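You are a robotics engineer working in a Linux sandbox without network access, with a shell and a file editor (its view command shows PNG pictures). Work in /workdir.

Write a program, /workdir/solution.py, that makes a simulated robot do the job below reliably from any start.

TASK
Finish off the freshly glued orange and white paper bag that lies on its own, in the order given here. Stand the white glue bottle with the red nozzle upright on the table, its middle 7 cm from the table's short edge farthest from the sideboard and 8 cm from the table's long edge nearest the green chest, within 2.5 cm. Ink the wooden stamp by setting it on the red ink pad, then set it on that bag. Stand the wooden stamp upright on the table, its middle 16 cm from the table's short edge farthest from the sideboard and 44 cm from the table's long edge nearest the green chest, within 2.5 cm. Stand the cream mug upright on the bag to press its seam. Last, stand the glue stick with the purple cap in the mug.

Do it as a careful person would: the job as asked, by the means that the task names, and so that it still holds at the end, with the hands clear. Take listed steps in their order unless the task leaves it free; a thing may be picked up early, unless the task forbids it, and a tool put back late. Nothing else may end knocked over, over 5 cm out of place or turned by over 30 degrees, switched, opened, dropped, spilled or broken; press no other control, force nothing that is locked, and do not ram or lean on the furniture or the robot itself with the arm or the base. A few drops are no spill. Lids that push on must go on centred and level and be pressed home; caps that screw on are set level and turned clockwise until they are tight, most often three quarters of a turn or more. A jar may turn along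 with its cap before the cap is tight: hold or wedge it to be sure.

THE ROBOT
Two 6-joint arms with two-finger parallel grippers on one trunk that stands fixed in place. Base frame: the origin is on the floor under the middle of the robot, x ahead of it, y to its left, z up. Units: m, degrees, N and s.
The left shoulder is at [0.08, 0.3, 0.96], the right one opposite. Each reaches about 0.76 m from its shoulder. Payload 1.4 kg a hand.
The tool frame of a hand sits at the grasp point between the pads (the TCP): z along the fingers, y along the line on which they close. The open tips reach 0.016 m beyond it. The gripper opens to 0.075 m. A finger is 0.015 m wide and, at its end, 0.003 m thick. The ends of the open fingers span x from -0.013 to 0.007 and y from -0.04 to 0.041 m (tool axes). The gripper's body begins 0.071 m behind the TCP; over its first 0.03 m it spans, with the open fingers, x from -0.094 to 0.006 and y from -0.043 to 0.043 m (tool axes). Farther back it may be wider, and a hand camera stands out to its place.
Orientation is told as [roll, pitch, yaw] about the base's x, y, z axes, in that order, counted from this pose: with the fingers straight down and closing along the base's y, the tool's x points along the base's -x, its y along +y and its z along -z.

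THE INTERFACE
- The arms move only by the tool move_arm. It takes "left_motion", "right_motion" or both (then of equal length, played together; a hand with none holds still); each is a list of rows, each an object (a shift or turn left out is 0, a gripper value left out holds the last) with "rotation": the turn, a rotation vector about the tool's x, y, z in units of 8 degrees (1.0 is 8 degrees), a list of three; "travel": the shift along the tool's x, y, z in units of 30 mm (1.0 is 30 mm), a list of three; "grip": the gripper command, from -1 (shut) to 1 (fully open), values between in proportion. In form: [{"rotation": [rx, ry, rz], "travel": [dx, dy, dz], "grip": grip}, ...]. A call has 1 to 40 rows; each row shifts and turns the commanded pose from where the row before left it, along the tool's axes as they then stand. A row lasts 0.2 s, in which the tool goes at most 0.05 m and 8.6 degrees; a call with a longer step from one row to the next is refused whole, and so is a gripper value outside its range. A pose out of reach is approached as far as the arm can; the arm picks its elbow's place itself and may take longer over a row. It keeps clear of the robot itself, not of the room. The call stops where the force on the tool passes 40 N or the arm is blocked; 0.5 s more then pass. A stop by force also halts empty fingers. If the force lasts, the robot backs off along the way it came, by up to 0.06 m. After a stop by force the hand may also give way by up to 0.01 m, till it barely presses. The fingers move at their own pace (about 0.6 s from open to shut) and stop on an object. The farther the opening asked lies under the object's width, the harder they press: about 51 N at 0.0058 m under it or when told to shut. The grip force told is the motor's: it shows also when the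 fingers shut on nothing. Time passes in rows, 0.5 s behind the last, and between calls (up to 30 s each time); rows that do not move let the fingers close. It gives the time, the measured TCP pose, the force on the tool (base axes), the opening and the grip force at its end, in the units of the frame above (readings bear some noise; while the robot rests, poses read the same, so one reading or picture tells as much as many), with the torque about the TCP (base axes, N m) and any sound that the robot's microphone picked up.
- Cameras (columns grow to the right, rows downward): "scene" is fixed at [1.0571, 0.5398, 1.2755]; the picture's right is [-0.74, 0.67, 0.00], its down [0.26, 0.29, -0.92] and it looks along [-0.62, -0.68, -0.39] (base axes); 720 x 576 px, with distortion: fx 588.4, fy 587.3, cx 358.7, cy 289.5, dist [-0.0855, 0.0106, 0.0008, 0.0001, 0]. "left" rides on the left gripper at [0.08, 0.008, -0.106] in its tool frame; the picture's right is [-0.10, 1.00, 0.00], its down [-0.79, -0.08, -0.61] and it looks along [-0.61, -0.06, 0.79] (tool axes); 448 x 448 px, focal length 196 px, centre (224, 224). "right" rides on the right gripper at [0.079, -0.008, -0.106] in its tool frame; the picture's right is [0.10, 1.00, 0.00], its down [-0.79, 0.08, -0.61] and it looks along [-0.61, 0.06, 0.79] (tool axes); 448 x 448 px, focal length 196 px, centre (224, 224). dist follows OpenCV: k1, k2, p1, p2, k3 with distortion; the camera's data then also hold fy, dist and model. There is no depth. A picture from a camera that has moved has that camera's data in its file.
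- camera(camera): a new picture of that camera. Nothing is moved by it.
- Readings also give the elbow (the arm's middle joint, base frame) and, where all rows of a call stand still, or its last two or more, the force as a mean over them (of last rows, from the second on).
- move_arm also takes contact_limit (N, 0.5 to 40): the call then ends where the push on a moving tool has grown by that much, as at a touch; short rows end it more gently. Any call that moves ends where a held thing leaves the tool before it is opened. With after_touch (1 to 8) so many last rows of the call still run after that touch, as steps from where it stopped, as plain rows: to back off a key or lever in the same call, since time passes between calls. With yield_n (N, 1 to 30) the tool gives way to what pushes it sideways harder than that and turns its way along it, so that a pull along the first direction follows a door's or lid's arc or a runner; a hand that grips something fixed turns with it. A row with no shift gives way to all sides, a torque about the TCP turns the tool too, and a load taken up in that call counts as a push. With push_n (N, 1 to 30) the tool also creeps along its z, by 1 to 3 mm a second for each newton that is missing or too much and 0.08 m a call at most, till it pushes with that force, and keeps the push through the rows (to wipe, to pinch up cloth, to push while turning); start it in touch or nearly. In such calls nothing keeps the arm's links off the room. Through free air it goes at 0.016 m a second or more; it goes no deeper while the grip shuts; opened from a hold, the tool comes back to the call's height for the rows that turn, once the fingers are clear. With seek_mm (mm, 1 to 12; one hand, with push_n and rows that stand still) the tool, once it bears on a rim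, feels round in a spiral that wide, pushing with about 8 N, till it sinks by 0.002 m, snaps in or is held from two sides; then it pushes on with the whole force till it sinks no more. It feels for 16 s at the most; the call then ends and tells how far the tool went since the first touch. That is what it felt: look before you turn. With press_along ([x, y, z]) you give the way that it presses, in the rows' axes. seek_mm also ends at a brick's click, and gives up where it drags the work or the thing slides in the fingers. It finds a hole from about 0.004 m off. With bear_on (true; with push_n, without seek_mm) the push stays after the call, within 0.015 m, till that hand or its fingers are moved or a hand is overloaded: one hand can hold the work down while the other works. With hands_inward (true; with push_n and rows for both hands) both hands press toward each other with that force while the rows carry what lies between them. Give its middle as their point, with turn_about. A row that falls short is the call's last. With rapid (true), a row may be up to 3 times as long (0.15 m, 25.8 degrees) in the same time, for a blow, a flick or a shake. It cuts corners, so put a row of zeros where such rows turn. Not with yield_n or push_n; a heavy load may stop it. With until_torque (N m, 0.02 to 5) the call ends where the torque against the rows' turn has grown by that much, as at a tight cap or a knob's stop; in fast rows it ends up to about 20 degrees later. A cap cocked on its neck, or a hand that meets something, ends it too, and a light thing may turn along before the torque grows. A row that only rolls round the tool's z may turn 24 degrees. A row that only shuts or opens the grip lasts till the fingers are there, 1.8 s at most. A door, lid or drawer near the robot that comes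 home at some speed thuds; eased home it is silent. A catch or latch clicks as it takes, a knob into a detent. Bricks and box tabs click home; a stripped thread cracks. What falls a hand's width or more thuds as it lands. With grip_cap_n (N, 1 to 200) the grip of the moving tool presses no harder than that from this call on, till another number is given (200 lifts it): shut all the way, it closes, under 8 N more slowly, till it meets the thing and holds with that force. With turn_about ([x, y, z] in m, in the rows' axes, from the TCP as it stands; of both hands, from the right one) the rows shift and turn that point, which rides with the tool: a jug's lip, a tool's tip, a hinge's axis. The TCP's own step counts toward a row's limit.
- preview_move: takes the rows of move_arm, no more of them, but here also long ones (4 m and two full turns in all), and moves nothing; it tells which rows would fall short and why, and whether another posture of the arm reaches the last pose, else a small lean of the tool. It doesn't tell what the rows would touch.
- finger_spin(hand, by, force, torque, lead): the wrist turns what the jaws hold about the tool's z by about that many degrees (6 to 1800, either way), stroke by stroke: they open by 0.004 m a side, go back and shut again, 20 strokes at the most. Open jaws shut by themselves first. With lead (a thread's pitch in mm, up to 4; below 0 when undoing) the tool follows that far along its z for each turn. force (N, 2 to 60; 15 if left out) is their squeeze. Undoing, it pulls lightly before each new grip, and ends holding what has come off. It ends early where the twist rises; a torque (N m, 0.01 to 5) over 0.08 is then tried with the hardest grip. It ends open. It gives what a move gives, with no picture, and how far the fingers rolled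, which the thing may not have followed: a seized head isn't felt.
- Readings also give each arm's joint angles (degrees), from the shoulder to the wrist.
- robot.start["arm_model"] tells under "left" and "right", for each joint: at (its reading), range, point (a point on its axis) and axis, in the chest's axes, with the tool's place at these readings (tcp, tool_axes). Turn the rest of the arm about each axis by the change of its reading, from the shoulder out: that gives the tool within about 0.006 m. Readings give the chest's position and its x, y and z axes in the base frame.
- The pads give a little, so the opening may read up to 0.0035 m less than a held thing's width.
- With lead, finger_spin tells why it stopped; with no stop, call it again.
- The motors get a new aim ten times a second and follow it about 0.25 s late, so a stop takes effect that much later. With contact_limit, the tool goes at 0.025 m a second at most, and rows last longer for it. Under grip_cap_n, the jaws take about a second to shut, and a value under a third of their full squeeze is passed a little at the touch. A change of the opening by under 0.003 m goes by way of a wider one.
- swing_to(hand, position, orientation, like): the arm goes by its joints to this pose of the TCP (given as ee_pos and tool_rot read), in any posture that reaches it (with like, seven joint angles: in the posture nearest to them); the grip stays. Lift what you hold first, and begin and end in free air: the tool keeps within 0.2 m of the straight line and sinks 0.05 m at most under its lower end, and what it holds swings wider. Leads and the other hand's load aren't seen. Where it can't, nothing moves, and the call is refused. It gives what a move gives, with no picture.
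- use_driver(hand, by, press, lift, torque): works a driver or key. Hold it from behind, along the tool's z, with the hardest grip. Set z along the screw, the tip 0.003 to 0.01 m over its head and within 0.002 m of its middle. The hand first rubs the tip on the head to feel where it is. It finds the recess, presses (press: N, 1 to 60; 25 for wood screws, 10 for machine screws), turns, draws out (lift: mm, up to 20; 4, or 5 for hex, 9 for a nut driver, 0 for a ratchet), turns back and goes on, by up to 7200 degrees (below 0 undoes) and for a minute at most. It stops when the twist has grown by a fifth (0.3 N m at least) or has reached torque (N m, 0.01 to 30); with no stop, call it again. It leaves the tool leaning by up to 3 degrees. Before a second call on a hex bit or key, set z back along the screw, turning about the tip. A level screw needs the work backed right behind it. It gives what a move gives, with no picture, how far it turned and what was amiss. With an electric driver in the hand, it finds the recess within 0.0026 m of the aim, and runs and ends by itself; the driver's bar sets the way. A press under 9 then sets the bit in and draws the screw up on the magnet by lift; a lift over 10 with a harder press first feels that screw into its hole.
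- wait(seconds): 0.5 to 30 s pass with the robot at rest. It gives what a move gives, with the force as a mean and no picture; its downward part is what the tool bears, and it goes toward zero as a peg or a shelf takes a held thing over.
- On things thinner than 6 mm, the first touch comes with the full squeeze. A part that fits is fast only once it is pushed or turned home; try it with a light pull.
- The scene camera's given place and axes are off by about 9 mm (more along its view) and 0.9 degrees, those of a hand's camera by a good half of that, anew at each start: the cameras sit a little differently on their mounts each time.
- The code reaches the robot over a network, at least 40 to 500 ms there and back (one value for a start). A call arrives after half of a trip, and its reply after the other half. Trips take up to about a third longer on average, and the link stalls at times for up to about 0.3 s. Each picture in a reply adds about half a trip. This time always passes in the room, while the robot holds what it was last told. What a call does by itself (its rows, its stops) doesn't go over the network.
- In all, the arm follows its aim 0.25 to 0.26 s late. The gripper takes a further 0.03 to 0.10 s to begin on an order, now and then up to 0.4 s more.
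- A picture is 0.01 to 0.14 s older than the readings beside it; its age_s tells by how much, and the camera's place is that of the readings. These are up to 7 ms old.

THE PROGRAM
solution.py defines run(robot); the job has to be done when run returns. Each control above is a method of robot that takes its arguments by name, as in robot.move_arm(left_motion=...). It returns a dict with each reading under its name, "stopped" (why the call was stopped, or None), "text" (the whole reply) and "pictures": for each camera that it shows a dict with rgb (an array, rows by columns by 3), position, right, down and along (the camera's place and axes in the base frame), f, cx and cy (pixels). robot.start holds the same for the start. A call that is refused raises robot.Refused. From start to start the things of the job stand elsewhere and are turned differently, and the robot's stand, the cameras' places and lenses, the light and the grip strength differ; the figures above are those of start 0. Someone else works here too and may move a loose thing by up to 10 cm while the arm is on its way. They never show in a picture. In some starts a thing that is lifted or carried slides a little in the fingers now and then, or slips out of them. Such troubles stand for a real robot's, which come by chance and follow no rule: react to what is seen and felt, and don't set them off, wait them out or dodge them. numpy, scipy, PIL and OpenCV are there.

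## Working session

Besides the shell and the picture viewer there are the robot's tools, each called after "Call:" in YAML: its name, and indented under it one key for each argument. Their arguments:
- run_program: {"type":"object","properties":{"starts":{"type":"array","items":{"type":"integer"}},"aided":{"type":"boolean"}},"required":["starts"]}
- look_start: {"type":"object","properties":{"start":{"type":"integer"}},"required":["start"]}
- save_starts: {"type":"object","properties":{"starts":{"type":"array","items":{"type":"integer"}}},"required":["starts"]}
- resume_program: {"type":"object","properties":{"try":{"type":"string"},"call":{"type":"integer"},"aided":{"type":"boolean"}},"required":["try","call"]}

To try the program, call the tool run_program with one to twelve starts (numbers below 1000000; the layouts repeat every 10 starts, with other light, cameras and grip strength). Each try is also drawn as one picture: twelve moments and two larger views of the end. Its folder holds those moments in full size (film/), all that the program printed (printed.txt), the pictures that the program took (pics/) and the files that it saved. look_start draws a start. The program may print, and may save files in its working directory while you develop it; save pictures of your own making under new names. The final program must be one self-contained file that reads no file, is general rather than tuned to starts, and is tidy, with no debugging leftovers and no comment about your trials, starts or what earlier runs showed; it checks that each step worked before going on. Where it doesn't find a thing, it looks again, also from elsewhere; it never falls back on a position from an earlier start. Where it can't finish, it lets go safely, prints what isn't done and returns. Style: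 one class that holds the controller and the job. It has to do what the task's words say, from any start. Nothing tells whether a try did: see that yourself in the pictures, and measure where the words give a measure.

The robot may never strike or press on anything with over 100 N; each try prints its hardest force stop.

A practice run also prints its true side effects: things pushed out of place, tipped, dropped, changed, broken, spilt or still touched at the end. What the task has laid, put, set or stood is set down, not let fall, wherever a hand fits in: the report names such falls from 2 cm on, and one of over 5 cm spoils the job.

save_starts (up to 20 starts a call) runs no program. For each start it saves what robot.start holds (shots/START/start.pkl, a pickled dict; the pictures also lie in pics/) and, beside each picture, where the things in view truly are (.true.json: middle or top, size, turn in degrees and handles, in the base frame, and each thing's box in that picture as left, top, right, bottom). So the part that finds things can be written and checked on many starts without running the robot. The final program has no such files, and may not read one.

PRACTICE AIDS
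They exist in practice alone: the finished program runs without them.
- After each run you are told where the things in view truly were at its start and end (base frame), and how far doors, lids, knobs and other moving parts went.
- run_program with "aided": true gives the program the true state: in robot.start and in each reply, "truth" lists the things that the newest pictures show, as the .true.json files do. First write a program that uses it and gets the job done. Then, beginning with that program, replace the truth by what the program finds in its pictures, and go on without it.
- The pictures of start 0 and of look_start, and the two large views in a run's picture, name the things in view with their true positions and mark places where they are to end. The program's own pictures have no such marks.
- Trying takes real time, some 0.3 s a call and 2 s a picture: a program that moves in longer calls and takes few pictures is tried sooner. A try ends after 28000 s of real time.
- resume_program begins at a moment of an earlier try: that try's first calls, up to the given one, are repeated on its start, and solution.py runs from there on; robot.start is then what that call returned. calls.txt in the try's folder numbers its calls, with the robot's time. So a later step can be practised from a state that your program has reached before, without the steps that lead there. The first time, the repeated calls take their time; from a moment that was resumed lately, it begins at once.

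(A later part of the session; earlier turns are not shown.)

```bash
cd /workdir && cat dev/p3.py
```

```text
    # ------------------------------------------------------------------ finding things

    def colour(self, view, name):
        """How much each pixel looks like the named material (0 to 1); "shades" is for finding edges."""
        if not view.colours:
            level = np.log(self.balanced(view) + 6)
            red, yellow = level[..., 0] - level[..., 1], level[..., 1] - level[..., 2]
            view.colours["shades"] = np.stack([level.max(-1), 2 * red, 2 * yellow], -1)
        if name not in view.colours:
            light, red, yellow = np.moveaxis(view.colours["shades"] / (1, 2, 2), -1, 0)

            def band(values, low, high, soft=0.06):
                return np.clip(np.minimum(values - low, high - values) / soft + 0.5, 0, 1)

            def white():
                pale = np.maximum(band(yellow, 0.09, 0.7) * band(light, 3.6, 9, 0.3), band(light, 4.95, 9, 0.25))
                return band(red, -0.1, 0.17) * band(yellow, -0.08, 0.7) * pale

            view.colours[name] = {
                "white": white,
                "pale": lambda: band(red, -0.07, 0.19) * band(yellow, -0.14, 0.4) * band(light, 3.6, 9, 0.6),
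                "cream": lambda: band(red, 0, 0.19) * band(yellow, 0.1, 0.44) * band(light, 3.5, 9, 0.3),
                "wood": lambda: band(red, 0.18, 0.53) * band(yellow, 0.25, 0.76),
                "purple": lambda: band(red, 0.08, 0.65) * band(yellow, -1, -0.2, 0.1),
                "red": lambda: band(red, 0.65, 9, 0.2) * band(yellow, -0.25, 0.4),
                "ink": lambda: band(red, 0.29, 1.5, 0.1) * band(yellow, -0.04, 0.21),
                "paper": lambda: np.maximum(white(), band(red, 0.05, 0.75) * band(yellow, 0.2, 9)),
                "steel": lambda: band(red, -0.08, 0.3) * band(yellow, -0.08, 0.36) * band(light, 0, 4.7, 0.6),
            }[name]().astype(np.float32)
        return view.colours[name]

    def unhidden(self, view, thing, pose):
        """The view's free pixels, less the thing's labels and where other known things stand in front of it."""
        eye = view.pose[:3, 3]
        own_eye = self.apply(np.linalg.inv(pose), eye)[0]
        labels = [label for label in thing.labels if (own_eye - label.corners[0]) @ label.facing > 0]
        hidden = self.silhouette(view, labels, pose)
        distance = np.linalg.norm(own_eye - thing.middle)
        for other in self.things.values() if thing.name in self.things else ():
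            if other is thing or other.pose is None or other.flat or other.missing:
                continue
            nested = "mug" in (thing.name, other.name) and np.linalg.norm((pose - other.pose)[:2, 3]) < 0.035
            nearer = np.linalg.norm(self.apply(other.pose, other.middle)[0] - eye) < distance
            if thing.flat or (other.name == "mug" if nested else nearer):
                cover = cv2.dilate(self.silhouette(view, other.parts, other.pose), np.ones((3, 3)))
                if nested and not thing.flat:
                    cover &= 1 - self.silhouette(view, [Record(corners=other.parts[0].rings[4])], other.pose)
                hidden |= cover
        return view.free * (1 - hidden)

    def outline(self, view, thing, pose, free):
        """Points on the thing's visible outline: in space, in the picture, outward normals and colours."""
        mask, found = self.silhouette(view, thing.parts, pose).astype(np.float32), []
        for part in thing.parts:
            corners = self.apply(pose, part.corners)
            pixels, depth = self.project(view, corners)
            if part.colour is None or depth.min() < 0.01:
                continue
            hull = cv2.convexHull(pixels.astype(np.float32), returnPoints=False)[:, 0]
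            sides = pixels[np.roll(hull, -1)] - pixels[hull]
            lengths = np.linalg.norm(sides, axis=1) + 1e-9
            marks = np.arange(0.5, lengths.sum(), max(2.5, lengths.sum() / 150))
            side = np.searchsorted(np.cumsum(lengths), marks)
            share = ((np.cumsum(lengths)[side] - marks) / lengths[side])[:, None]
            points = share * corners[hull[side]] + (1 - share) * corners[np.roll(hull, -1)[side]]
            normals = sides[side, ::-1] * (1, -1) / lengths[side, None]
            pixels = self.project(view, points)[0]
            if len(points):
                beside = pixels[:, None] + normals[:, None] * np.array([[2.0], [-2.0]])
                keep = (self.sample(mask, beside)[:, 0] < 0.5) & (self.sample(free, beside).min(1) > 0.9)
                if keep.any():
                    found.append((points[keep], pixels[keep], normals[keep], part.colour))
        return found

    def edge_profiles(self, view, pixels, normals, colour, reach):
        """At half-pixel steps along each normal: how much the picture looks like the rim of that material."""
        steps = np.arange(-reach - 4, reach + 4.1, 0.5)
        places = pixels[:, None] + normals[:, None] * steps[:, None]
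        inside = self.sample(np.ones_like(view.free), places) > 0.99
        along = normals[:, None, ::-1] * (1, -1)
        shades = sum(self.sample(self.colour(view, "shades"), places + k * along) for k in (-1, 0, 1)) / 3
        member = cv2.blur(self.sample(self.colour(view, colour), places), (5, 1))
        change = np.linalg.norm(shades[:, 9:-7] - shades[:, 7:-9], axis=-1) * inside[:, 11:-5] * inside[:, 5:-11]
        return steps[8:-8], change / (change + 0.15) * (0.1 + member[:, 3:-13]) * (1 - 0.5 * member[:, 13:-3]), change

    def nearest_edges(self, view, part, distance, pivot):
        """For a part's outline points: how they move with the part, the gap to an edge, its weight and tolerance."""
        points, pixels, normals, colour = part
        span = int(np.clip(distance * view.focal[0] / np.median(self.project(view, points)[1]), 2, 24))
        steps, profiles, contrast = self.edge_profiles(view, pixels, normals, colour, span)
        best = np.clip((profiles * np.exp(-0.5 * (steps / span) ** 2)).argmax(1), 2, len(steps) - 3)
        around = best[:, None] + np.arange(-2, 3)
        sharp = np.take_along_axis(contrast, around, 1) ** 3 + 1e-12
        slope = np.stack([((self.project(view, points + 1e-4 * axis)[0] - pixels) * normals).sum(1)
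                          for axis in np.eye(3)], 1) / 1e-4
        return ((slope[:, None] @ self.point_motion(points, pivot))[:, 0], (steps[around] * sharp).sum(1) / sharp.sum(1),
                profiles[np.arange(len(best)), best] ** 2, np.full(len(best), 0.6 + 0.2 * span))

    def fit(self, thing, pose, views, spread, reach=0.008, frame=None):
        """Moves the thing's outline onto the edges in the views, and tells how well it then agrees with them.

        spread tells how far it may have to shift along and turn about the axes of frame.
        """
        frame = self.pose(pose[:3, 3]) if frame is None else frame
        start, spread, change = pose, np.array(spread), np.zeros(6)
        frees = [self.unhidden(view, thing, pose) for view in views]
        for distance in np.geomspace(reach, 0.0015, 6):
            pivot = self.apply(frame, change[:3])[0]
            edges = [self.nearest_edges(view, part, distance, pivot)
                     for view, free in zip(views, frees) for part in self.outline(view, thing, pose, free)]
            if not edges:
                return start, None
            rows, gaps, weights, tolerance = map(np.concatenate, zip(*edges))
            rows, step = rows @ np.kron(np.eye(2), frame[:3, :3]), np.zeros(6)
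            for widening in (3, 2, 1, 1, 1):
                trust = weights / (1 + ((gaps - rows @ step) / (widening * tolerance)) ** 2) ** 2 / tolerance ** 2
                step = np.linalg.solve(rows.T @ (rows * trust[:, None]) + np.diag(spread ** -2.0),
                                       rows.T @ (trust * gaps) - change / spread ** 2)
            change += step
            pose = frame @ self.pose(change[:3], change[3:]) @ np.linalg.inv(frame) @ start
        return pose, self.agreement(thing, pose, views)

    def colour_areas(self, view, thing, pose, free):
        """For each of the thing's colours of which a fair share shows: the pixels that should have it."""
        groups = [[part for part in thing.parts if part.colour == colour]
                  for colour in {part.colour for part in thing.parts} - {None}]
        for parts in sorted(groups, key=lambda parts: self.project(view, self.apply(pose, parts[0].corners))[1].mean()):
            whole = self.silhouette(view, parts, pose)
            area, free = whole * free, (1 - whole) * free
            if area.sum() > max(8, 0.3 * whole.sum() * (parts[0] is not thing.parts[0])):
                yield parts[0].colour, area

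    def agreement(self, thing, pose, views):
        """How well the thing at this pose agrees with the views (0 to 1); None if too little of it shows."""
        rims, matches = [], {part.colour: [(0.7, 2)] for part in thing.parts if part.colour}
        for view in views:
            free = self.unhidden(view, thing, pose)
            edges = [self.edge_profiles(view, pixels, normals, colour, 1)[1].max(1)
                     for _, pixels, normals, colour in self.outline(view, thing, pose, free)]
            if sum(map(len, edges)) >= 12:
                edges = np.concatenate(edges)
                rims.append((np.clip(edges / 0.35, 0, 1).mean(), np.sqrt(len(edges))))
                for colour, area in self.colour_areas(view, thing, pose, free):
                    matches[colour].append(((area * self.colour(view, colour)).sum() / area.sum(), np.sqrt(area.sum())))

        def mean(pairs):
            return np.average([value for value, _ in pairs], weights=[weight for _, weight in pairs])

        return mean(rims) * np.prod([mean(pairs) for pairs in matches.values()]) ** (1 / len(matches)) if rims else None

    def shows(self, view, thing, pose):
        """Whether the view would show enough of the thing at this pose to judge by."""
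        sight = view.pose[:3, 3] - pose[:3, 3]
        if thing.flat and sight[2] < 0.28 * np.linalg.norm(sight):
            return False
        pixels = self.project(view, self.apply(pose, thing.surface[::5]))[0]
        return self.sample(self.unhidden(view, thing, pose), pixels[None]).mean() > 0.3

    def confirmed(self, thing, pose, views):
        """Whether two views each show the thing at this pose; one alone cannot tell near from far."""
        return sum(self.shows(view, thing, pose) and (self.agreement(thing, pose, [view]) or 0) > 0.75 * thing.sure
                   for view in views) >= 2

    def colour_votes(self, views, colour, points):
        """For points (n x m x 3): the share of the views in which each has that colour."""
        votes, seen = 0, 0.3
        for view in views:
            pixels = self.project(view, points.astype(np.float32))[0]
            free = self.sample(view.free, pixels)
            votes, seen = votes + free * self.sample(self.colour(view, colour), pixels), seen + free
        return votes / seen

    def colour_score(self, thing, poses, views):
        """How well the thing's colours agree with the views in each pose, and stop at its sides."""
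        score = np.prod([self.colour_votes(views, colour, self.apply(poses, points)).mean(1)
                         for colour, points in thing.probes.items()], 0) ** (1 / len(thing.probes))
        return score * (1 - (1 if thing.flat else 0.5) * self.surrounded(thing, poses, views))

    def surrounded(self, thing, poses, views):
        """How much of the thing's own colour lies all round it in each pose."""
        return self.colour_votes(views, thing.parts[0].colour, self.apply(poses, thing.surround)).mean(1)

    def ground(self, points):
        """The height of the table, or of the pad or the bag, under these points."""
        heights = np.full(points.shape[:-1], TABLE_TOP)
        for thing in self.things.values():
            if thing.flat and thing.pose is not None:
                local = self.apply(np.linalg.inv(thing.pose), points)
                heights[(np.abs(local[..., :2]) < thing.surface.max(0)[:2]).all(-1)] = thing.pose[2, 3]
        return heights

    def within(self, thing, radius):
        """The cloth's grid cells within radius of the thing's last place, or all if it has not been seen yet."""
        if thing.pose is None:
            return self.on_cloth
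        return self.on_cloth & (np.linalg.norm((GRID - self.apply(thing.pose, thing.key))[..., :2], axis=-1) < radius)

    def candidates(self, thing, views, radius):
        """The resting poses, within radius of its last place, in which the thing's colours agree best with the views."""
        places = GRID[::3, ::3].astype(float)
        if not thing.flat:
            places[..., 2] = self.ground(places)
        allowed = self.within(thing, radius)[::3, ::3]
        girth = np.ptp(thing.parts[-1].corners if len(thing.probes) > 1 else thing.surface, axis=0)[:2].min()
        beside = max(0.005, girth / 7) * np.array(list(itertools.product(range(-2, 3), range(-2, 3), [0])))

        def best_tries(rest, spots, turns, count):
            turned = self.pose(turn=turns[:, None] * UP) @ rest
            turned = self.shifted(turned, -self.apply(turned, thing.key)[:, 0] * (1, 1, 0))
            tries = (self.pose(spots.reshape(-1, 1, 3)) @ turned).reshape(-1, 4, 4)
            scores, middles = self.colour_score(thing, tries, views), self.apply(tries, thing.middle)[:, 0]
            for _ in range(count):
                best = scores.argmax()
                yield scores[best], tries[best], spots.reshape(-1, 3)[best // len(turns)], turns[best % len(turns)]
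                scores[np.linalg.norm(middles - middles[best], axis=1) < max(0.02, girth / 2)] = 0

        found, turns = [], np.radians(np.arange(0, 180 if thing.flat else 360, 12))
        for rest in thing.rests:
            votes = self.colour_votes(views, thing.parts[-1].colour, places + self.apply(rest, thing.key)[0, 2] * UP)
            votes = self.blur(votes, girth / (12 * CELL)) - 0.7 * self.blur(votes, girth / (3 * CELL))
            peaks = allowed & (votes == cv2.dilate(votes, np.ones((5, 5)))) & (votes > 0.02)
            if peaks.any():
                spots = places[peaks][np.argsort(-votes[peaks])[:14], None] + beside
                for _, _, spot, turn in best_tries(rest, spots, turns, 4):
                    found += best_tries(rest, spot + 0.4 * beside, turn + np.radians([-8, -4, 0, 4, 8]), 1)
        found.sort(key=lambda entry: -entry[0])
        return [pose for score, pose, _, _ in found[:5] if score > 0.6 * found[0][0]]

    def guesses(self, thing):
        """Where a thing that was seen before may well be: under its last place, and the stick also in the mug."""
        if thing.pose is None or thing.flat:
            return [] if thing.pose is None else [thing.pose]
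        points = self.apply(thing.pose, thing.surface)
        poses = [self.shifted(thing.pose, (self.ground(points) - points[:, 2]).max() * UP)]
        mug = self.things["mug"].pose
        if thing.name == "glue stick" and np.linalg.norm((mug - thing.pose)[:2, 3]) < 0.15:
            floor = mug @ self.pose(MUG_FLOOR * UP)
            leaning = self.pose((-0.024, 0, 0.006), (0, 0.5, 0))
            poses += [floor, *(floor @ self.pose(turn=np.radians(np.arange(0, 360, 45))[:, None] * UP) @ leaning)]
        return poses

    def fit_resting(self, thing, pose, views, reach=0.008):
        """Fits a thing that rests on the table or on something flat; one that lies may also lie askew."""
        return self.fit(thing, pose, views, [0.01, 0.01, 0.0007, 0.003, 0.003, 0.3] if pose[2, 2] > 0.99
                        else [0.01, 0.01, 0.002, 0.03, 0.03, 0.2], reach)

    def may_rest(self, thing, pose):
        return -0.004 < self.apply(pose, thing.surface)[:, 2].min() - TABLE_TOP < CLUTTER_HEIGHT

    def find_handle(self, mug, pose, views):
        """The mug turned so that its handle lies on the most edges."""
        handle = Record(parts=[Record(colour=None, corners=mug.parts[0].corners)] + mug.parts[1:])
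        frees = [self.unhidden(view, mug, pose) for view in views]

        def evidence(turned):
            return sum((np.clip(self.edge_profiles(view, pixels, normals, colour, 2)[1].max(1), 0, 0.5) - 0.22).sum()
                       for view, free in zip(views, frees)
                       for _, pixels, normals, colour in self.outline(view, handle, turned, free))

        return max(pose @ self.pose(turn=np.radians(np.arange(0, 360, 9))[:, None] * UP), key=evidence)

    def search(self, thing, views, radius):
        """The confirmed pose that agrees best with the views, and how well; else the best hint, and 0."""
        starts = self.candidates(thing, views, radius) + self.guesses(thing)
        fits = [self.fit_resting(thing, pose, views) for pose in starts]
        if thing.flat:
            fits = [fit for fit in fits if self.surrounded(thing, fit[0][None], views) < 0.4]
        elif thing.pose is not None and len(views) > 1:  # it may have come to rest on top of other things
            loose = [self.fit(thing, pose, views, [0.01] * 3 + [0.15] * 3, 0.012) for pose in starts]
            fits += [(pose, 0.9 * quality) for pose, quality in loose if quality and self.may_rest(thing, pose)]
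        fits = sorted((fit for fit in fits if fit[1]), key=lambda fit: -fit[1])
        for pose, quality in fits:
            if self.confirmed(thing, pose, views):
                if thing.name == "mug":
                    pose = self.fit(thing, self.find_handle(thing, pose, views), views,
                                    [0.003, 0.003, 0.001, 0.01, 0.01, 0.2], 0.004)[0]
                return pose, quality
        return fits[0][0] if fits else None, 0

    # ------------------------------------------------------------------ the table

    def map_cloth(self, views):
        """Notes where bare cloth was seen, and the region that it spans."""
        self.cloth = np.max([self.plan_view(view).inner for view in views], 0) > 0
        solid = cv2.morphologyEx(np.uint8(self.cloth), cv2.MORPH_OPEN, np.ones((9, 9)))
        if not solid.any():
            raise RuntimeError("I do not see the table")
        bounds = cv2.fillConvexPoly(solid, cv2.convexHull(cv2.findNonZero(solid)), 1)
        self.on_cloth = cv2.dilate(bounds, np.ones((21, 21))) > 0

    def find_table(self, views, work):
        """The table's corner by the work: x along the short edge, y along the long edge by the chest.

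        The cloth hangs down, so an edge is only taken from cameras that look at it from above the table.
        None if the views do not show both edges.
        """
        plans = [self.plan_view(view) for view in views]
        cells = [(GRID[plan.layout > 0][::3, :2], GRID[plan.seen & (plan.layout <= 0)][::3, :2]) for plan in plans]

        def edge(direction):
            inward = np.array([np.cos(direction), np.sin(direction)])
            bins = work[:2] @ inward + np.arange(-0.5, 0, 0.001)
            cloth, bare = np.zeros((2, len(bins) - 1))
            for view, (inside, outside) in zip(views, cells):
                visible = bins[1:] < view.pose[:2, 3] @ inward - 0.005
                for total, points in ((cloth, inside), (bare, outside)):
                    close = np.linalg.norm(points - work[:2], axis=1) < 0.5
                    total += visible * np.histogram(points[close] @ inward, bins)[0]
            window = np.ones(8)
            within = np.convolve(cloth, window)[7:]
            beyond = np.convolve(cloth, window)[:-7]
            score = np.minimum(within - 2 * beyond, np.convolve(bare, window)[:-7]) - 0.3 * (np.cumsum(cloth) - beyond)
            return score.max(), bins[score.argmax()], inward

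        def corner(direction):
            return np.sqrt(max(edge(direction)[0], 0) * max(edge(direction + np.pi / 2)[0], 0))

        direction = max(np.radians(np.arange(-135, 135, 3)), key=corner)
        for step in (0.5, 0.1):
            direction = max(direction + np.radians(np.arange(-5, 6) * step), key=corner)
        edges = edge(direction), edge(direction + np.pi / 2)
        if min(score for score, _, _ in edges) < 40:
            return None
        place = sum((offset - EDGE_ROUNDING) * inward for _, offset, inward in edges)
        return self.pose(np.r_[place, TABLE_TOP], direction * UP)

    def map_clutter(self):
        """Takes whatever covers the cloth, apart from the job's things, to be a low obstacle."""
        covered = self.on_cloth & (self.apply(np.linalg.inv(self.table), GRID)[..., :2] > 0.02).all(-1) & ~self.cloth
        for thing in self.things.values():
            cells = (self.apply(thing.pose, thing.surface) - GRID[0, 0])[:, 1::-1] / CELL
            footprint = cv2.fillConvexPoly(np.zeros(covered.shape, np.uint8), cv2.convexHull(np.int32(cells)), 1)
            beneath = cv2.dilate(footprint, np.ones((11, 11))) > 0
            covered &= ~beneath
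            if not thing.flat:
                self.cloth |= footprint > 0
        covered = cv2.morphologyEx(np.uint8(covered), cv2.MORPH_OPEN, np.ones((9, 9)))
        inner = cv2.erode(covered, np.ones((7, 7)))[::3, ::3] > 0
        self.clutter = np.concatenate([GRID[::3, ::3][inner] + height * UP for height in (0.008, CLUTTER_HEIGHT)])
```

```bash
cd /workdir && cat dev/p1.py && cat dev/logtail.py && cat dev/rep.py
```

```text
    # ------------------------------------------------------------------ the things' shapes

    @staticmethod
    def lathe(colour, profile, half=(1, 1), squareness=2, sides=24):
        """A convex part: rings at the profile's (height, radius), stretched by half."""
        angle = (np.arange(sides) + 0.5) * 2 * np.pi / sides
        ring = np.c_[np.cos(angle), np.sin(angle)]
        ring = np.sign(ring) * np.abs(ring) ** (2 / squareness) * half
        rings = np.array([np.c_[ring * radius, np.full(sides, z)] for z, radius in profile])
        return Record(colour=colour, rings=rings, corners=rings.reshape(-1, 3))

    @staticmethod
    def hold(height, width, opening, force, leans, radius=0, first=0, step=15, backs=(0,), cost=0):
        """A place to pinch a thing; first and step give the fingers' azimuths, backs how far they stop short."""
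        return Record(height=height, width=width, opening=opening, force=force, leans=leans, radius=radius,
                      first=np.radians(first), step=np.radians(step), backs=backs, cost=cost)

    def build_thing(self, name, parts, sure, key, rests, holds=(), labels=()):
        """sure is the agreement with pictures that counts as found, key the point that is searched for
        first, and rests are the (turn, height) in which the thing can rest."""
        surface, probes = [], {}
        for part in parts:
            for low, high in zip(part.rings, part.rings[1:]):
                steps = int(np.linalg.norm(high - low, axis=1).max() / 0.003) + 2
                surface.append(np.linspace(low, high, steps).reshape(-1, 3))
            outer = part.rings[np.ptp(part.rings, axis=1).any(1)]
            rings = np.linspace(outer[0], outer[-1], 3)[:, ::outer.shape[1] // 6].reshape(-1, 3)
            inner = 0.7 * rings + 0.3 * rings.mean(0)
            probes.setdefault(part.colour, []).extend(inner if np.ptp(inner) > 0.09 or part is parts[0] else inner[::3])
        surface = np.concatenate(surface)
        surface = surface[np.unique(np.rint(surface / 0.003), axis=0, return_index=True)[1]]
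        foot = np.ptp(parts[0].corners, axis=0) / 2 + (0.013, 0.013, 0)
        surround = [foot * (x, y, 1) for x in np.linspace(-1, 1, 5) for y in np.linspace(-1, 1, 5) if 1 in (abs(x), abs(y))]
        rests = [self.pose((0, 0, height), np.radians(turn)) for turn, height in rests]
        return Record(name=name, parts=parts, surface=surface, tree=cKDTree(surface), surround=np.array(surround),
                      probes={colour: np.array(points) for colour, points in probes.items()}, key=np.array(key),
                      middle=(surface.min(0) + surface.max(0)) / 2, rests=rests, flat=not holds, holds=holds,
                      labels=labels, sure=sure, pose=None, held=False, missing=True, placed=False)

    def build_things(self):
        """Each thing's origin is in the middle of its foot, with z along its upright axis."""
        lathe, upright = self.lathe, ((0, 0, 0), 0)
        bottle = [
            lathe("white", [(0, 0), (0, 0.86), (0.005, 1), (0.076, 1), (0.083, 0.86), (0.088, 0.55)],
                  (0.0265, 0.015), 3.2, 36),
            lathe("white", [(0.088, 0.015), (0.103, 0.015), (0.103, 0)]),
            lathe("red", [(0.108, 0.0085), (0.12, 0.0075), (0.133, 0.004), (0.135, 0.002)], sides=12)]
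        stamp = [
            lathe("wood", [(0.004, 0), (0.004, 1), (0.018, 1), (0.018, 0)], (0.03, 0.0148), 12, 36),
            lathe("wood", [(0.018, 0.0085), (0.036, 0.007)], sides=12),
            lathe("wood", [(0.036, 0.007), (0.05, 0.0127), (0.058, 0.0155), (0.065, 0.016),
                           (0.072, 0.0125), (0.078, 0.002)])]
        stamp_labels = [Record(corners=np.array(list(itertools.product((-0.026, 0.026), [side], (0.003, 0.0165)))),
                               facing=np.array([0, side, 0])) for side in (-0.015, 0.015)]
        mug = [lathe("cream", [(0, 0), (0, 0.036), (0.005, 0.039), (0.095, 0.039), (0.095, 0.0345),
                               (MUG_FLOOR, 0.0345), (MUG_FLOOR, 0)], sides=64)]
        bow = np.array([(0.039, 0, 0.075), (0.059, 0, 0.075), (0.072, 0, 0.059), (0.069, 0, 0.038),
                        (0.055, 0, 0.024), (0.039, 0, 0.021)])
        for start, end in zip(bow, bow[1:]):
            tube = lathe("cream", [(0, 0.0052), (np.linalg.norm(end - start), 0.0052)], sides=12)
            place = self.pose(start, (0, np.arctan2(*(end - start)[::2]), 0))
            mug.append(Record(colour="cream", rings=self.apply(place, tube.rings),
                              corners=self.apply(place, tube.corners)))
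        stick = [lathe("pale", [(0, 0), (0, 0.0122), (0.057, 0.0122)]),
                 lathe("purple", [(0.057, 0.012), (0.094, 0.012), (0.097, 0.009), (0.097, 0)])]
        pad = [lathe("ink", [(0, 1), (0, 1), (0, 0)], (0.0517, 0.033), 60)]
        bag = [lathe("paper", [(0, 1), (0, 1), (0, 0)], (0.0825, 0.0525), 200)]
        leans = np.arange(-64, 65, 8)
        bottle_holds = [self.hold(height, width, FULL_OPENING, 25, np.arange(-110, 111, 5), first=first, step=180,
                                  backs=(0.002, 0.006, 0.009), cost=8 * abs(height - 0.05))
                        for height in (0.048, 0.062) for first, width in ((90, 0.053), (0, 0.03))]
        things = [
            self.build_thing("glue stick", stick, 0.5, (0, 0, 0.078), [upright, ((90, 0, 0), 0.012)],
                             [self.hold(0.084, 0.024, 0.06, 25, leans, backs=(0.002, 0.007)),
                              self.hold(0.084, 0.024, 0.038, 25, leans, backs=(0.007,), cost=1)]),
            self.build_thing("glue bottle", bottle, 0.55, (0, 0, 0.118),
                             [upright, ((90, 0, 0), 0.015), ((0, 90, 0), 0.0265)], bottle_holds),
            self.build_thing("stamp", stamp, 0.55, (0, 0, 0.06), [upright, ((88, 0, 0), 0.0148), ((0, 104, 0), 0.032)],
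                             [self.hold(0.063, 0.032, 0.068, 40, leans, backs=(-0.002, 0.005))], stamp_labels),
            self.build_thing("mug", mug, 0.62, (0, 0, 0.06), [upright, ((90, 0, 0), 0.039)],
                             [self.hold(0.082, 0.006, 0.036, 200, leans, radius=0.0367)]),
            self.build_thing("ink pad", pad, 0.75, (0, 0, 0), [((0, 0, 0), 0.014)]),
            self.build_thing("bag", bag, 0.86, (0, 0, 0), [((0, 0, 0), 0.002)])]
        return {thing.name: thing for thing in things}

    # ------------------------------------------------------------------ the arms' model

    def build_arm(self, hand):
        model = self.reading["arm_model"][hand]
        points, axes = np.array(model["point"])[JOINTS], np.array(model["axis"])[JOINTS]
        angles, sense = np.radians(model["at"])[JOINTS], np.sign(axes[0, 2])
        outward = np.array([np.cos(sense * angles[0]), np.sin(sense * angles[0]), 0])
        forearm = points[3] - points[2]
        wrist = points[4] + axes[4] * ((points[5] - points[4]) @ axes[4])
        tool = self.read_pose(hand)
        first = len(SCENE_SPREAD) + len(ARM_SPREAD) * HANDS.index(hand)
        mount = np.linalg.inv(tool) @ self.camera_pose(self.reading["pictures"][hand])
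        return Record(
            hand=hand, sense=sense, limits=np.radians(model["range"])[JOINTS],
            base=np.r_[points[0, :2], points[1, 2]] + self.reading["chest position"],
            shoulder=(points[1] - points[0]) @ outward, upper=np.linalg.norm(points[2] - points[1]),
            fore=np.linalg.norm(forearm), wrist=np.linalg.norm(wrist - points[3]),
            kink=np.arctan2(forearm @ outward, forearm[2]) - angles[1] - angles[2],
            tcp=np.array(model["tool_axes"]) @ (model["tcp"] - wrist),
            errors=np.arange(first, first + len(ARM_SPREAD)), given_mount=mount, mount=mount,
            command=tool, residual=(np.zeros(3), np.zeros(6)), load=None, hold=None, grasp=None)

    def read_pose(self, hand):
        turn = Rotation.from_euler("xyz", self.reading[hand + "_tool_rot"], degrees=True)
        return self.pose(self.reading[hand + "_ee_pos"], axes=turn.as_matrix() * [-1, 1, -1])

    def opening(self, arm):
        return self.reading[arm.hand + "_grip_width"]

    def chain(self, arm, angles):
        """For joint angles (... x 6): a point on and the direction of each axis, and the tool's pose."""
        swing, roll, spin = (arm.sense * angles[..., i, None] for i in (0, 4, 5))
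        outward = np.concatenate([np.cos(swing), np.sin(swing), 0 * swing], -1)
        across = np.cross(UP, outward)
        slopes = np.cumsum(angles[..., 1:4], -1)

        def along(slope):
            return np.sin(slope)[..., None] * outward + np.cos(slope)[..., None] * UP

        shoulder = arm.base + arm.shoulder * outward
        elbow = shoulder + arm.upper * along(slopes[..., 0])
        bend = elbow + arm.fore * along(slopes[..., 1] + arm.kink)
        wrist = bend + arm.wrist * along(slopes[..., 2])
        hinge = along(slopes[..., 2] + np.pi / 2)
        roll = roll - arm.sense * np.pi / 2
        z = np.cos(roll) * along(slopes[..., 2]) - np.sin(roll) * across
        x = np.cos(spin) * hinge + np.sin(spin) * np.cross(z, hinge)
        axes = np.stack([x, np.cross(z, x), z], -1)
        points = np.stack([arm.base + 0 * wrist, shoulder, elbow, bend, wrist, wrist], -2)
        directions = np.stack([UP + 0 * z, across, across, across, hinge, z], -2)
        return points, directions, self.pose(wrist + axes @ arm.tcp, axes=axes)

    @staticmethod
    def solve(arm, poses):
        """Joint angles for tool poses, and how far they stay from any limit (below 0: out of reach)."""
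        x, z = poses[..., :3, 0], poses[..., :3, 2]
        wrist = poses[..., :3, 3] - poses[..., :3, :3] @ arm.tcp - arm.base
        swing = np.arctan2(wrist[..., 1], wrist[..., 0])
        cos, sin = np.cos(swing), np.sin(swing)
        slope = np.arctan2(z[..., 0] * cos + z[..., 1] * sin, z[..., 2]) % (2 * np.pi)
        roll = np.pi / 2 - arm.sense * np.arcsin(np.clip(z[..., 1] * cos - z[..., 0] * sin, -1, 1))
        hinge = np.stack([np.cos(slope) * cos, np.cos(slope) * sin, -np.sin(slope)], -1)
        spin = arm.sense * np.arctan2((np.cross(hinge, x) * z).sum(-1), (hinge * x).sum(-1))
        out = np.hypot(wrist[..., 0], wrist[..., 1]) - arm.shoulder - arm.wrist * np.sin(slope)
        height = wrist[..., 2] - arm.wrist * np.cos(slope)
        stretch = (out ** 2 + height ** 2 - arm.upper ** 2 - arm.fore ** 2) / (2 * arm.upper * arm.fore)
        fold = np.arccos(np.clip(stretch, -1, 1))
        lean = np.arctan2(out, height) - np.arctan2(arm.fore * np.sin(fold), arm.upper + arm.fore * np.cos(fold))
        elbow = fold - arm.kink
        angles = np.stack([arm.sense * swing, lean, elbow, slope - lean - elbow, roll, spin], -1)
        slack = np.minimum(angles - arm.limits[:, 0], arm.limits[:, 1] - angles).min(-1)
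        return angles, np.minimum(slack, (fold - 0.25) / 2.5)

    def error_effects(self, arm, read):
        """How each of the arm's errors displaces the tool from where it is read (6 x errors)."""
        points, directions, _ = self.chain(arm, self.solve(arm, read)[0])
        twists = np.c_[np.cross(directions, read[:3, 3] - points), directions]
        masses = [(1.4, points[1:3].mean(0)), (1.0, points[2:4].mean(0)), (0.8, points[4]),
                  (0.8, points[4] + 0.07 * directions[5])]
        sag = [twists[joint] * sum(np.cross(place - points[joint], -9.8 * mass * UP) @ directions[joint]
                                   for mass, place in masses[joint - 1:]) for joint in range(1, 5)]
        return np.c_[twists.T, np.array(sag).T, np.kron(np.eye(2), read[:3, :3])]

    def tool_error(self, arm, read):
        """The calibrated error, with what the last picture showed beyond it if that was taken nearby."""
        place, residual = arm.residual
        nearness = np.exp(-(np.linalg.norm(read[:3, 3] - place) / 0.15) ** 2)
        return self.error_effects(arm, read) @ self.error[arm.errors] + nearness * residual

    def tool(self, arm):
        """Where the tool truly is."""
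        read = self.read_pose(arm.hand)
        return self.displaced(read, self.tool_error(arm, read))

    def as_read(self, arm, pose):
        """What the arm reads when its tool truly is at pose."""
        read = pose
        for _ in range(2):
            read = self.displaced(pose, -self.tool_error(arm, read))
        return read

    @staticmethod
    def gripper_parts(opening):
        """The gripper as convex parts in the tool frame; only the fingers' outlines are exact."""
        def finger(side, colour, *sections):
            corners = [(x, side * (opening / 2 + y), z) for z, back, thick, back_thick in sections
                       for x, y in ((0.003, 0), (0.003, thick), (back, 0), (back, back_thick))]
            return Record(colour=colour, corners=np.array(corners))

        def block(*spans):
            return Record(colour=None, corners=np.array(list(itertools.product(*spans))))

        tip, waist, root = (0.016, -0.002, 0.0028, 0.0025), (-0.04, -0.041, 0.022, 0.008), (-0.062, -0.09, 0.029, 0.02)
        return ([finger(side, "steel", tip, waist) for side in (-1, 1)]
                + [finger(side, None, waist, root) for side in (-1, 1)]
                + [block((0.003, -0.09), (-0.052, 0.052), (-0.056, -0.09)),
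                   block((-0.012, -0.07), (-0.03, 0.03), (-0.09, -0.15))])

    @staticmethod
    def hand_spheres(opening):
        """Spheres (x, y, z, radius) in the tool frame that fill the fingers, body and camera."""
        spheres = []
        for z in (0.014, 0.009, 0.004, -0.002, -0.009, -0.017, -0.026, -0.037, -0.05):
            radius = np.interp(-z, (-0.016, 0.05), (0.0015, 0.013))
            back = np.interp(-z, (-0.016, 0, 0.037, 0.05), (-0.006, -0.014, -0.045, -0.08))
            count = int((0.005 - back - 2 * radius) / max(1.4 * radius, 0.004)) + 2
            for x, side in itertools.product(np.linspace(back + radius, 0.005 - radius, count), (-1, 1)):
                spheres.append((x, side * (opening / 2 + radius), z, radius))
        spheres += [(x, y, -0.074, 0.026) for x in np.linspace(-0.078, -0.012, 4)
                    for y in np.linspace(-0.04, 0.04, 5)]
        spheres += [(-0.044, 0, z, 0.04) for z in (-0.1, -0.125, -0.15, -0.175)]
        spheres += [(x, 0, -0.108, 0.016) for x in (0, 0.02, 0.04, 0.06)]
        return np.array(spheres + [(0.085, 0, -0.109, 0.027), (-0.08, 0, -0.1, 0.032)])

    def arm_spheres(self, arm, poses, opening):
        """Centres (poses x spheres x 3) and radii of spheres that fill the hand and the forearm."""
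        hand = self.hand_spheres(opening)
        points, directions, _ = self.chain(arm, self.solve(arm, poses)[0])
        links = np.linspace(points[:, 3], points[:, 2], 6, axis=1)
        motor = points[:, 4:5] - 0.06 * directions[:, 4:5]
        centres = np.concatenate([self.apply(poses, hand[:, :3]), links, motor], 1)
        return centres, np.r_[hand[:, 3], np.full(7, 0.05)]



# ---- development logging (not part of the final program)
import pickle as _pickle, traceback as _traceback, time as _time
_run = run
class _Logged:
    def __init__(s, robot):
        s._r = robot; s.Refused = robot.Refused; s.log = []; s.notes = []
        s.start = {k: v for k, v in robot.start.items() if k != 'truth'}
        s._keep('start', {}, robot.start)
    def _keep(s, name, kw, r):
        d = {k: v for k, v in r.items() if k not in ('pictures', 'text')}
        d['pictures'] = {c: dict(p) for c, p in (r.get('pictures') or {}).items()}
        d['call'] = name; d['args'] = kw; d['text'] = ' | '.join(l for l in r.get('text', '').split('\n') if l[:5] not in ('left_', 'right', 'chest', 'truth', 'left ') and l[:2] != 't:')[:300]
        s.log.append(d)
    def __getattr__(s, name):
        def f(**kw):
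            r = getattr(s._r, name)(**kw); s._keep(name, kw, r)
            return {k: v for k, v in r.items() if k != 'truth'}
        return f
def run(robot):
    R = _Logged(robot); t0 = _time.time()
    try:
        _run(R)
    except Exception:
        print(_traceback.format_exc()[-1200:])
    _pickle.dump(R.log, open('log.pkl', 'wb'))
    print('calls', len(R.log), 'real', round(_time.time() - t0))
def _wrap(name):
    f = getattr(BagFinisher, name)
    def g(self, *a, **k):
        t0 = _time.time(); n0 = len(self.robot.log); r = f(self, *a, **k)
        info = {'n0': n0, 'n': len(self.robot.log), 'name': name, 'time': _time.time() - t0,
                'poses': {n: None if t.pose is None else t.pose.copy() for n, t in self.things.items()},
                'missing': [n for n, t in self.things.items() if t.missing],
                'tools': {h: self.tool(x) for h, x in self.arms.items()}, 'table': self.table,
                'grasps': {h: x.grasp if x.load else None for h, x in self.arms.items()},
                'thing': next((x.name for x in a if hasattr(x, 'surface')), None) or next((x.load.name for x in self.arms.values() if x.load), None)}
        if name == 'plan_next': info['r'] = r and dict(thing=r.thing.name, hand=r.arm.hand, cost=r.cost, grasp=r.grasp, shift=r.shift, place=r.placing.pose, aside=r.aside is not None)
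        elif name == 'take_view': info['r'] = dict(cam=a[0], pose=r.pose.copy(), origin=r.origin.copy(), matched=any(v is r for v in self.matched), free=np.packbits(r.free > 0))
        elif name == 'carry': info['r'] = r and r.pose
        elif name == 'move_to': info['r'] = (r, self.difference(a[1], self.tool(a[0])))
        elif name == 'attempt': info['r'] = (a[0].text, r); info['thing'] = a[0].thing.name; _pickle.dump(self.robot.log, open('log.pkl', 'wb'))
        elif name == 'revise': info['r'] = [s.done for s in a[0]]
        elif name in ('line_up', 'still_fits'): info['r'] = bool(r)
        else: info['r'] = r
        if name != 'fit' or a[0].name != 'fingers': self.robot.log[0].setdefault('notes', []).append(info)
        return r
    setattr(BagFinisher, name, g)
for _n in ('recognise survey plan_next take_view fit search track review check_load pick_up carry set_down move_to attempt find travel revise line_up still_fits put_aside inspect approach').split():
    _wrap(_n)
from off import *
import os,glob
def mm(v): return str((np.asarray(v)*1000).round().astype(int)).replace('  ',' ')
CORNER={0:(.29,-.31,0),1:(.459,-.049,45),2:(.24,-.26,0),3:(.24,-.36,0),4:(.29,-.36,0),5:(.24,-.26,0),6:(.24,-.31,0),7:(.24,-.31,0),9:(.24,-.31,0),8:(.19,-.31,0)}
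MID={'glue bottle':(0,0,.0495),'stamp':(0,0,.039),'mug':(.019,0,.0475),'glue stick':(0,0,.0485),'bag':(0,0,0),'ink pad':(0,0,0)}
def last_truth(log,n):
    T={}
    for e in log[:n]:
        if e['call'] in('camera','start') and isinstance(e.get('truth'),list): T.update({t['name']:t for t in e['truth'] if t['name']!='ink pad' or 'top' in t})
    return T
def err(log,n,th):
    t=last_truth(log,n['n']).get(NAMES[th]); P=n['poses'][th]
    if not t or P is None: return ''
    return f" | err{mm(BagFinisher.apply(P,np.array(MID[th]))[0]-(t.get('centre') or t['top']))} tilt {np.degrees(np.arccos(min(P[2,2],1))):.0f}/{t.get('tilt')} foot{t.get('foot_top_z',[0])[0]}"
def off_goal(log,n,run,text):
    T=last_truth(log,n); C=CORNER[int(run.split('start')[1].split('_')[0])%10]; TT=BagFinisher.pose((C[0],C[1],.75),UP*np.radians(C[2]))
    def c(nm):
        t=T[NAMES[nm]]; p=np.array((t.get('centre') or t['top'])[:2])
        return p-.019*np.array([np.cos(np.radians(t['yaw'])),np.sin(np.radians(t['yaw']))]) if nm=='mug' else p
    try:
        th,g={'stand the glue b':('glue bottle',BOTTLE_PLACE),'ink the stamp':('stamp','ink pad'),'stamp the bag':('stamp','bag'),'stand the stamp ':('stamp',STAMP_PLACE),'stand the mug on':('mug','bag'),'stand the glue s':('glue stick','mug')}[text[:16]]
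        g=c(g) if isinstance(g,str) else BagFinisher.apply(TT,np.array([*g,0]))[0,:2]
        return f"{mm(c(th)-g)}t{T[NAMES[th]]['tilt']}"
    except KeyError: return '?'
def report(run,verbose=1,lo=0,hi=10**6):
    log=getlog(run); notes=log[0].get('notes',[]); ev=[]
    for i,e in enumerate(log):
        if e['call']=='move_arm':
            h='left' if 'left_motion' in e['args'] else 'right'; rows=e['args'][h+'_motion']
            if e['stopped']: ev.append((i+1,0,f"STOP {h} {e['stopped'][:75]} F{e[h+'_force']}"))
            elif 'grip' in rows[0] and verbose>1: ev.append((i+1,0,f"grip {h[0]} w{e[h+'_grip_width']*1000:.1f} f{e[h+'_finger_force']} F{e[h+'_force']}"))
            if e['text'].strip() and not e['stopped']: ev.append((i+1,0,'TEXT '+e['text'][:150]))
    T={}
    for i,e in enumerate(log):
        if e['call']=='camera' and isinstance(e.get('truth'),list):
            held={n['thing'] for n in notes if n['name'] in('check_load','set_down','carry') and n['n0']-12<=i<=n['n']+8}
            for t in e['truth']:
                p=np.array(t.get('centre') or t.get('top') or [0,0,0]); k=t['name']
                if sum(x['name']==k for x in e['truth'])>1 or 'centre' not in t and k!='ink pad' or k in('glue cap','glue nozzle','drink sachet','printed sheet','plain sheet','pressed-flat bag blank'): continue
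                if k in T and np.linalg.norm(p-T[k])>.008 and k not in [NAMES[x] for x in held if x]: ev.append((i+1,0,f'TRUE MOVE {k} {mm(p-T[k])} tilt {t.get("tilt")}'))
                T[k]=p
    fits=[]; before=None
    for n in notes:
        nm,r=n['name'],n['r']; s=None; Q=lambda k=9:str([round(float(q or 0),2) for t,q in fits][:k]).replace(' ','').replace('0.','.')
        if nm=='fit': fits.append((n['thing'],r[1])); continue
        if nm=='plan_next':
            if not r: s='PLAN NONE'
            else:
                z=(n['poses'][r['thing']]@r['grasp'])[:3,2]; z2=(r['place']@r['grasp'])[:3,2]
                if verbose or r['aside']: s=f"PLAN {r['thing']} {r['hand']} c{r['cost']:.1f} lean{np.degrees(np.arccos(-z[2])):.0f}>{np.degrees(np.arccos(-z2[2])):.0f}{' ASIDE' if r['aside'] else ''} t{n['time']:.0f}"
        elif nm in('pick_up','set_down','travel','line_up','still_fits') and not r: s=f'{nm} FALSE'
        elif nm=='put_aside': s='put_aside'
        elif nm=='carry' and r is None: s='carry NONE'
        elif nm=='find' and (n['n']>22): s=f"find {n['thing']} looks{n['n']-n['n0']}"+err(log,n,n['thing'])
        elif nm=='search' and n['n']>22 and (verbose>1 or n['poses'][n['thing']] is None or r[0] is not None and r[1]>.55 and np.linalg.norm((r[0]-n['poses'][n['thing']])[:3,3])>.012): s=f"  search {n['thing']} {r[1]:.2f} was {Q(1)} d{mm((r[0]-n['poses'][n['thing']])[:3,3]) if r[0] is not None and n['poses'][n['thing']] is not None else ''}"
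        elif nm=='track' and n['thing'] in n.get('missing',()) and r: s=f"MISSING {n['thing']} {Q(1)}"
        elif nm=='track' and verbose>2: s=f"  track {n['thing']} {Q(1)}"+err(log,n,n['thing'])
        elif nm=='check_load' and verbose:
            h=[h for h in HANDS if n['grasps'][h] is not None]
            if not h: s='load LOST'
            else:
                h=h[0]; G=n['grasps'][h]
                s=f"load q{max(q or 0 for t,q in fits):.2f} G{mm(G[:3,3])} lean{np.degrees(np.arccos(-G[2,2])):.0f} roll{np.degrees(np.arcsin(G[2,1])):.0f} w{[e for e in log[:n['n']] if e['call']=='move_arm'][-1][h+'_grip_width']*1000:.1f}"+err(log,n,n['thing'])
        elif nm=='move_to' and (verbose>1 or not r[0]): s=f"move {r[0]} x{n['n']-n['n0']} {mm(r[1][:3])} {np.degrees(r[1][3:])}"
        elif nm=='take_view' and verbose>1 and r['cam']!='scene' and n['n']>25 and not r['matched']: s='unmatched'
        elif nm=='attempt': s=f"== {r[0][-24:]} {r[1]} off{off_goal(log,n['n'],run,r[0])}"+(err(log,n,n['thing']) if verbose else '')
        elif nm=='revise':
            if before and any(a and not b for a,b in zip(before,r)): s=f'REVISED {r}'
            before=r
        if nm in('track','check_load','find','review','take_view'): fits=[]
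        if s: ev.append((n['n'],1,s))
    short=[]
    for i,_,s in sorted(ev,key=lambda e:e[:2]):
        if lo<=i<=hi:
            if not verbose and s.startswith('==') and ' True ' in s: short.append(s.split('off')[-1]); continue
            if short: print('  ok',*short); short=[]
            print(i-1,s)
    if short: print('  ok',*short)
    print('  ',open(f'/workdir/runs/{run}/printed.txt').read()[-900:].strip() if os.path.exists(f'/workdir/runs/{run}/printed.txt') else 'running')
def pics(run,idx,out='/workdir/dev/a.png',cols=4,k=1):
    log=getlog(run); notes=log[0]['notes']; B=BagFinisher(Record(start=log[0])); ims=[]
    for i in idx:
        n=[n for n in notes if n['name']=='take_view' and n['n']==i+1][0]; cam=n['r']['cam']
        later=[m for m in notes if m['n']>=i+1 and m['name'] in('check_load','track','review','find')]; m=[x for x in later if x['n']==later[0]['n']][-1] if later else n
        v=B.make_view(cam,log[i]['pictures'][cam]); v.pose=n['r']['pose']; v.rgb=np.uint8(255*(v.rgb/255.)**.75)
        im=draw(B,v,[(B.things[t],p) for t,p in m['poses'].items()],k if cam!='scene' else k*1.3)
        if cam=='scene':
            h=max(HANDS,key=lambda h:-m['tools'][h][2,3]); c=B.project(v,m['tools'][h][:3,3][None])[0][0]*k*1.3; S=int(448*k)
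            x,y=int(np.clip(c[0]-S/2,0,im.shape[1]-S)),int(np.clip(c[1]-S/2,0,im.shape[0]-S)); im=im[y:y+S,x:x+S].copy()
        cv2.putText(im,str(i),(4,18),0,.6,(0,255,255),2); ims.append(im)
    mont(ims,out,cols)
def cams(run): return [(i,e['args']['camera'][0]) for i,e in enumerate(getlog(run)) if e['call']=='camera']
if __name__=='__main__':
    a=sys.argv
    if a[1]=='pics':
        idx=[i for i,c in cams(a[2]) if int(a[3])<=i<=int(a[4]) and (len(a)<6 or (c=='s')==(a[5]=='s'))][:12]; pics(a[2],idx,k=.85)
    elif a[1]=='all':
        for d in sorted(glob.glob(f'/workdir/runs/{a[2]}_*/log.pkl')): print('#####',d.split('/')[-2]); report(d.split('/')[-2],0)
    else: report(a[1],*[int(x) for x in a[2:]])
```

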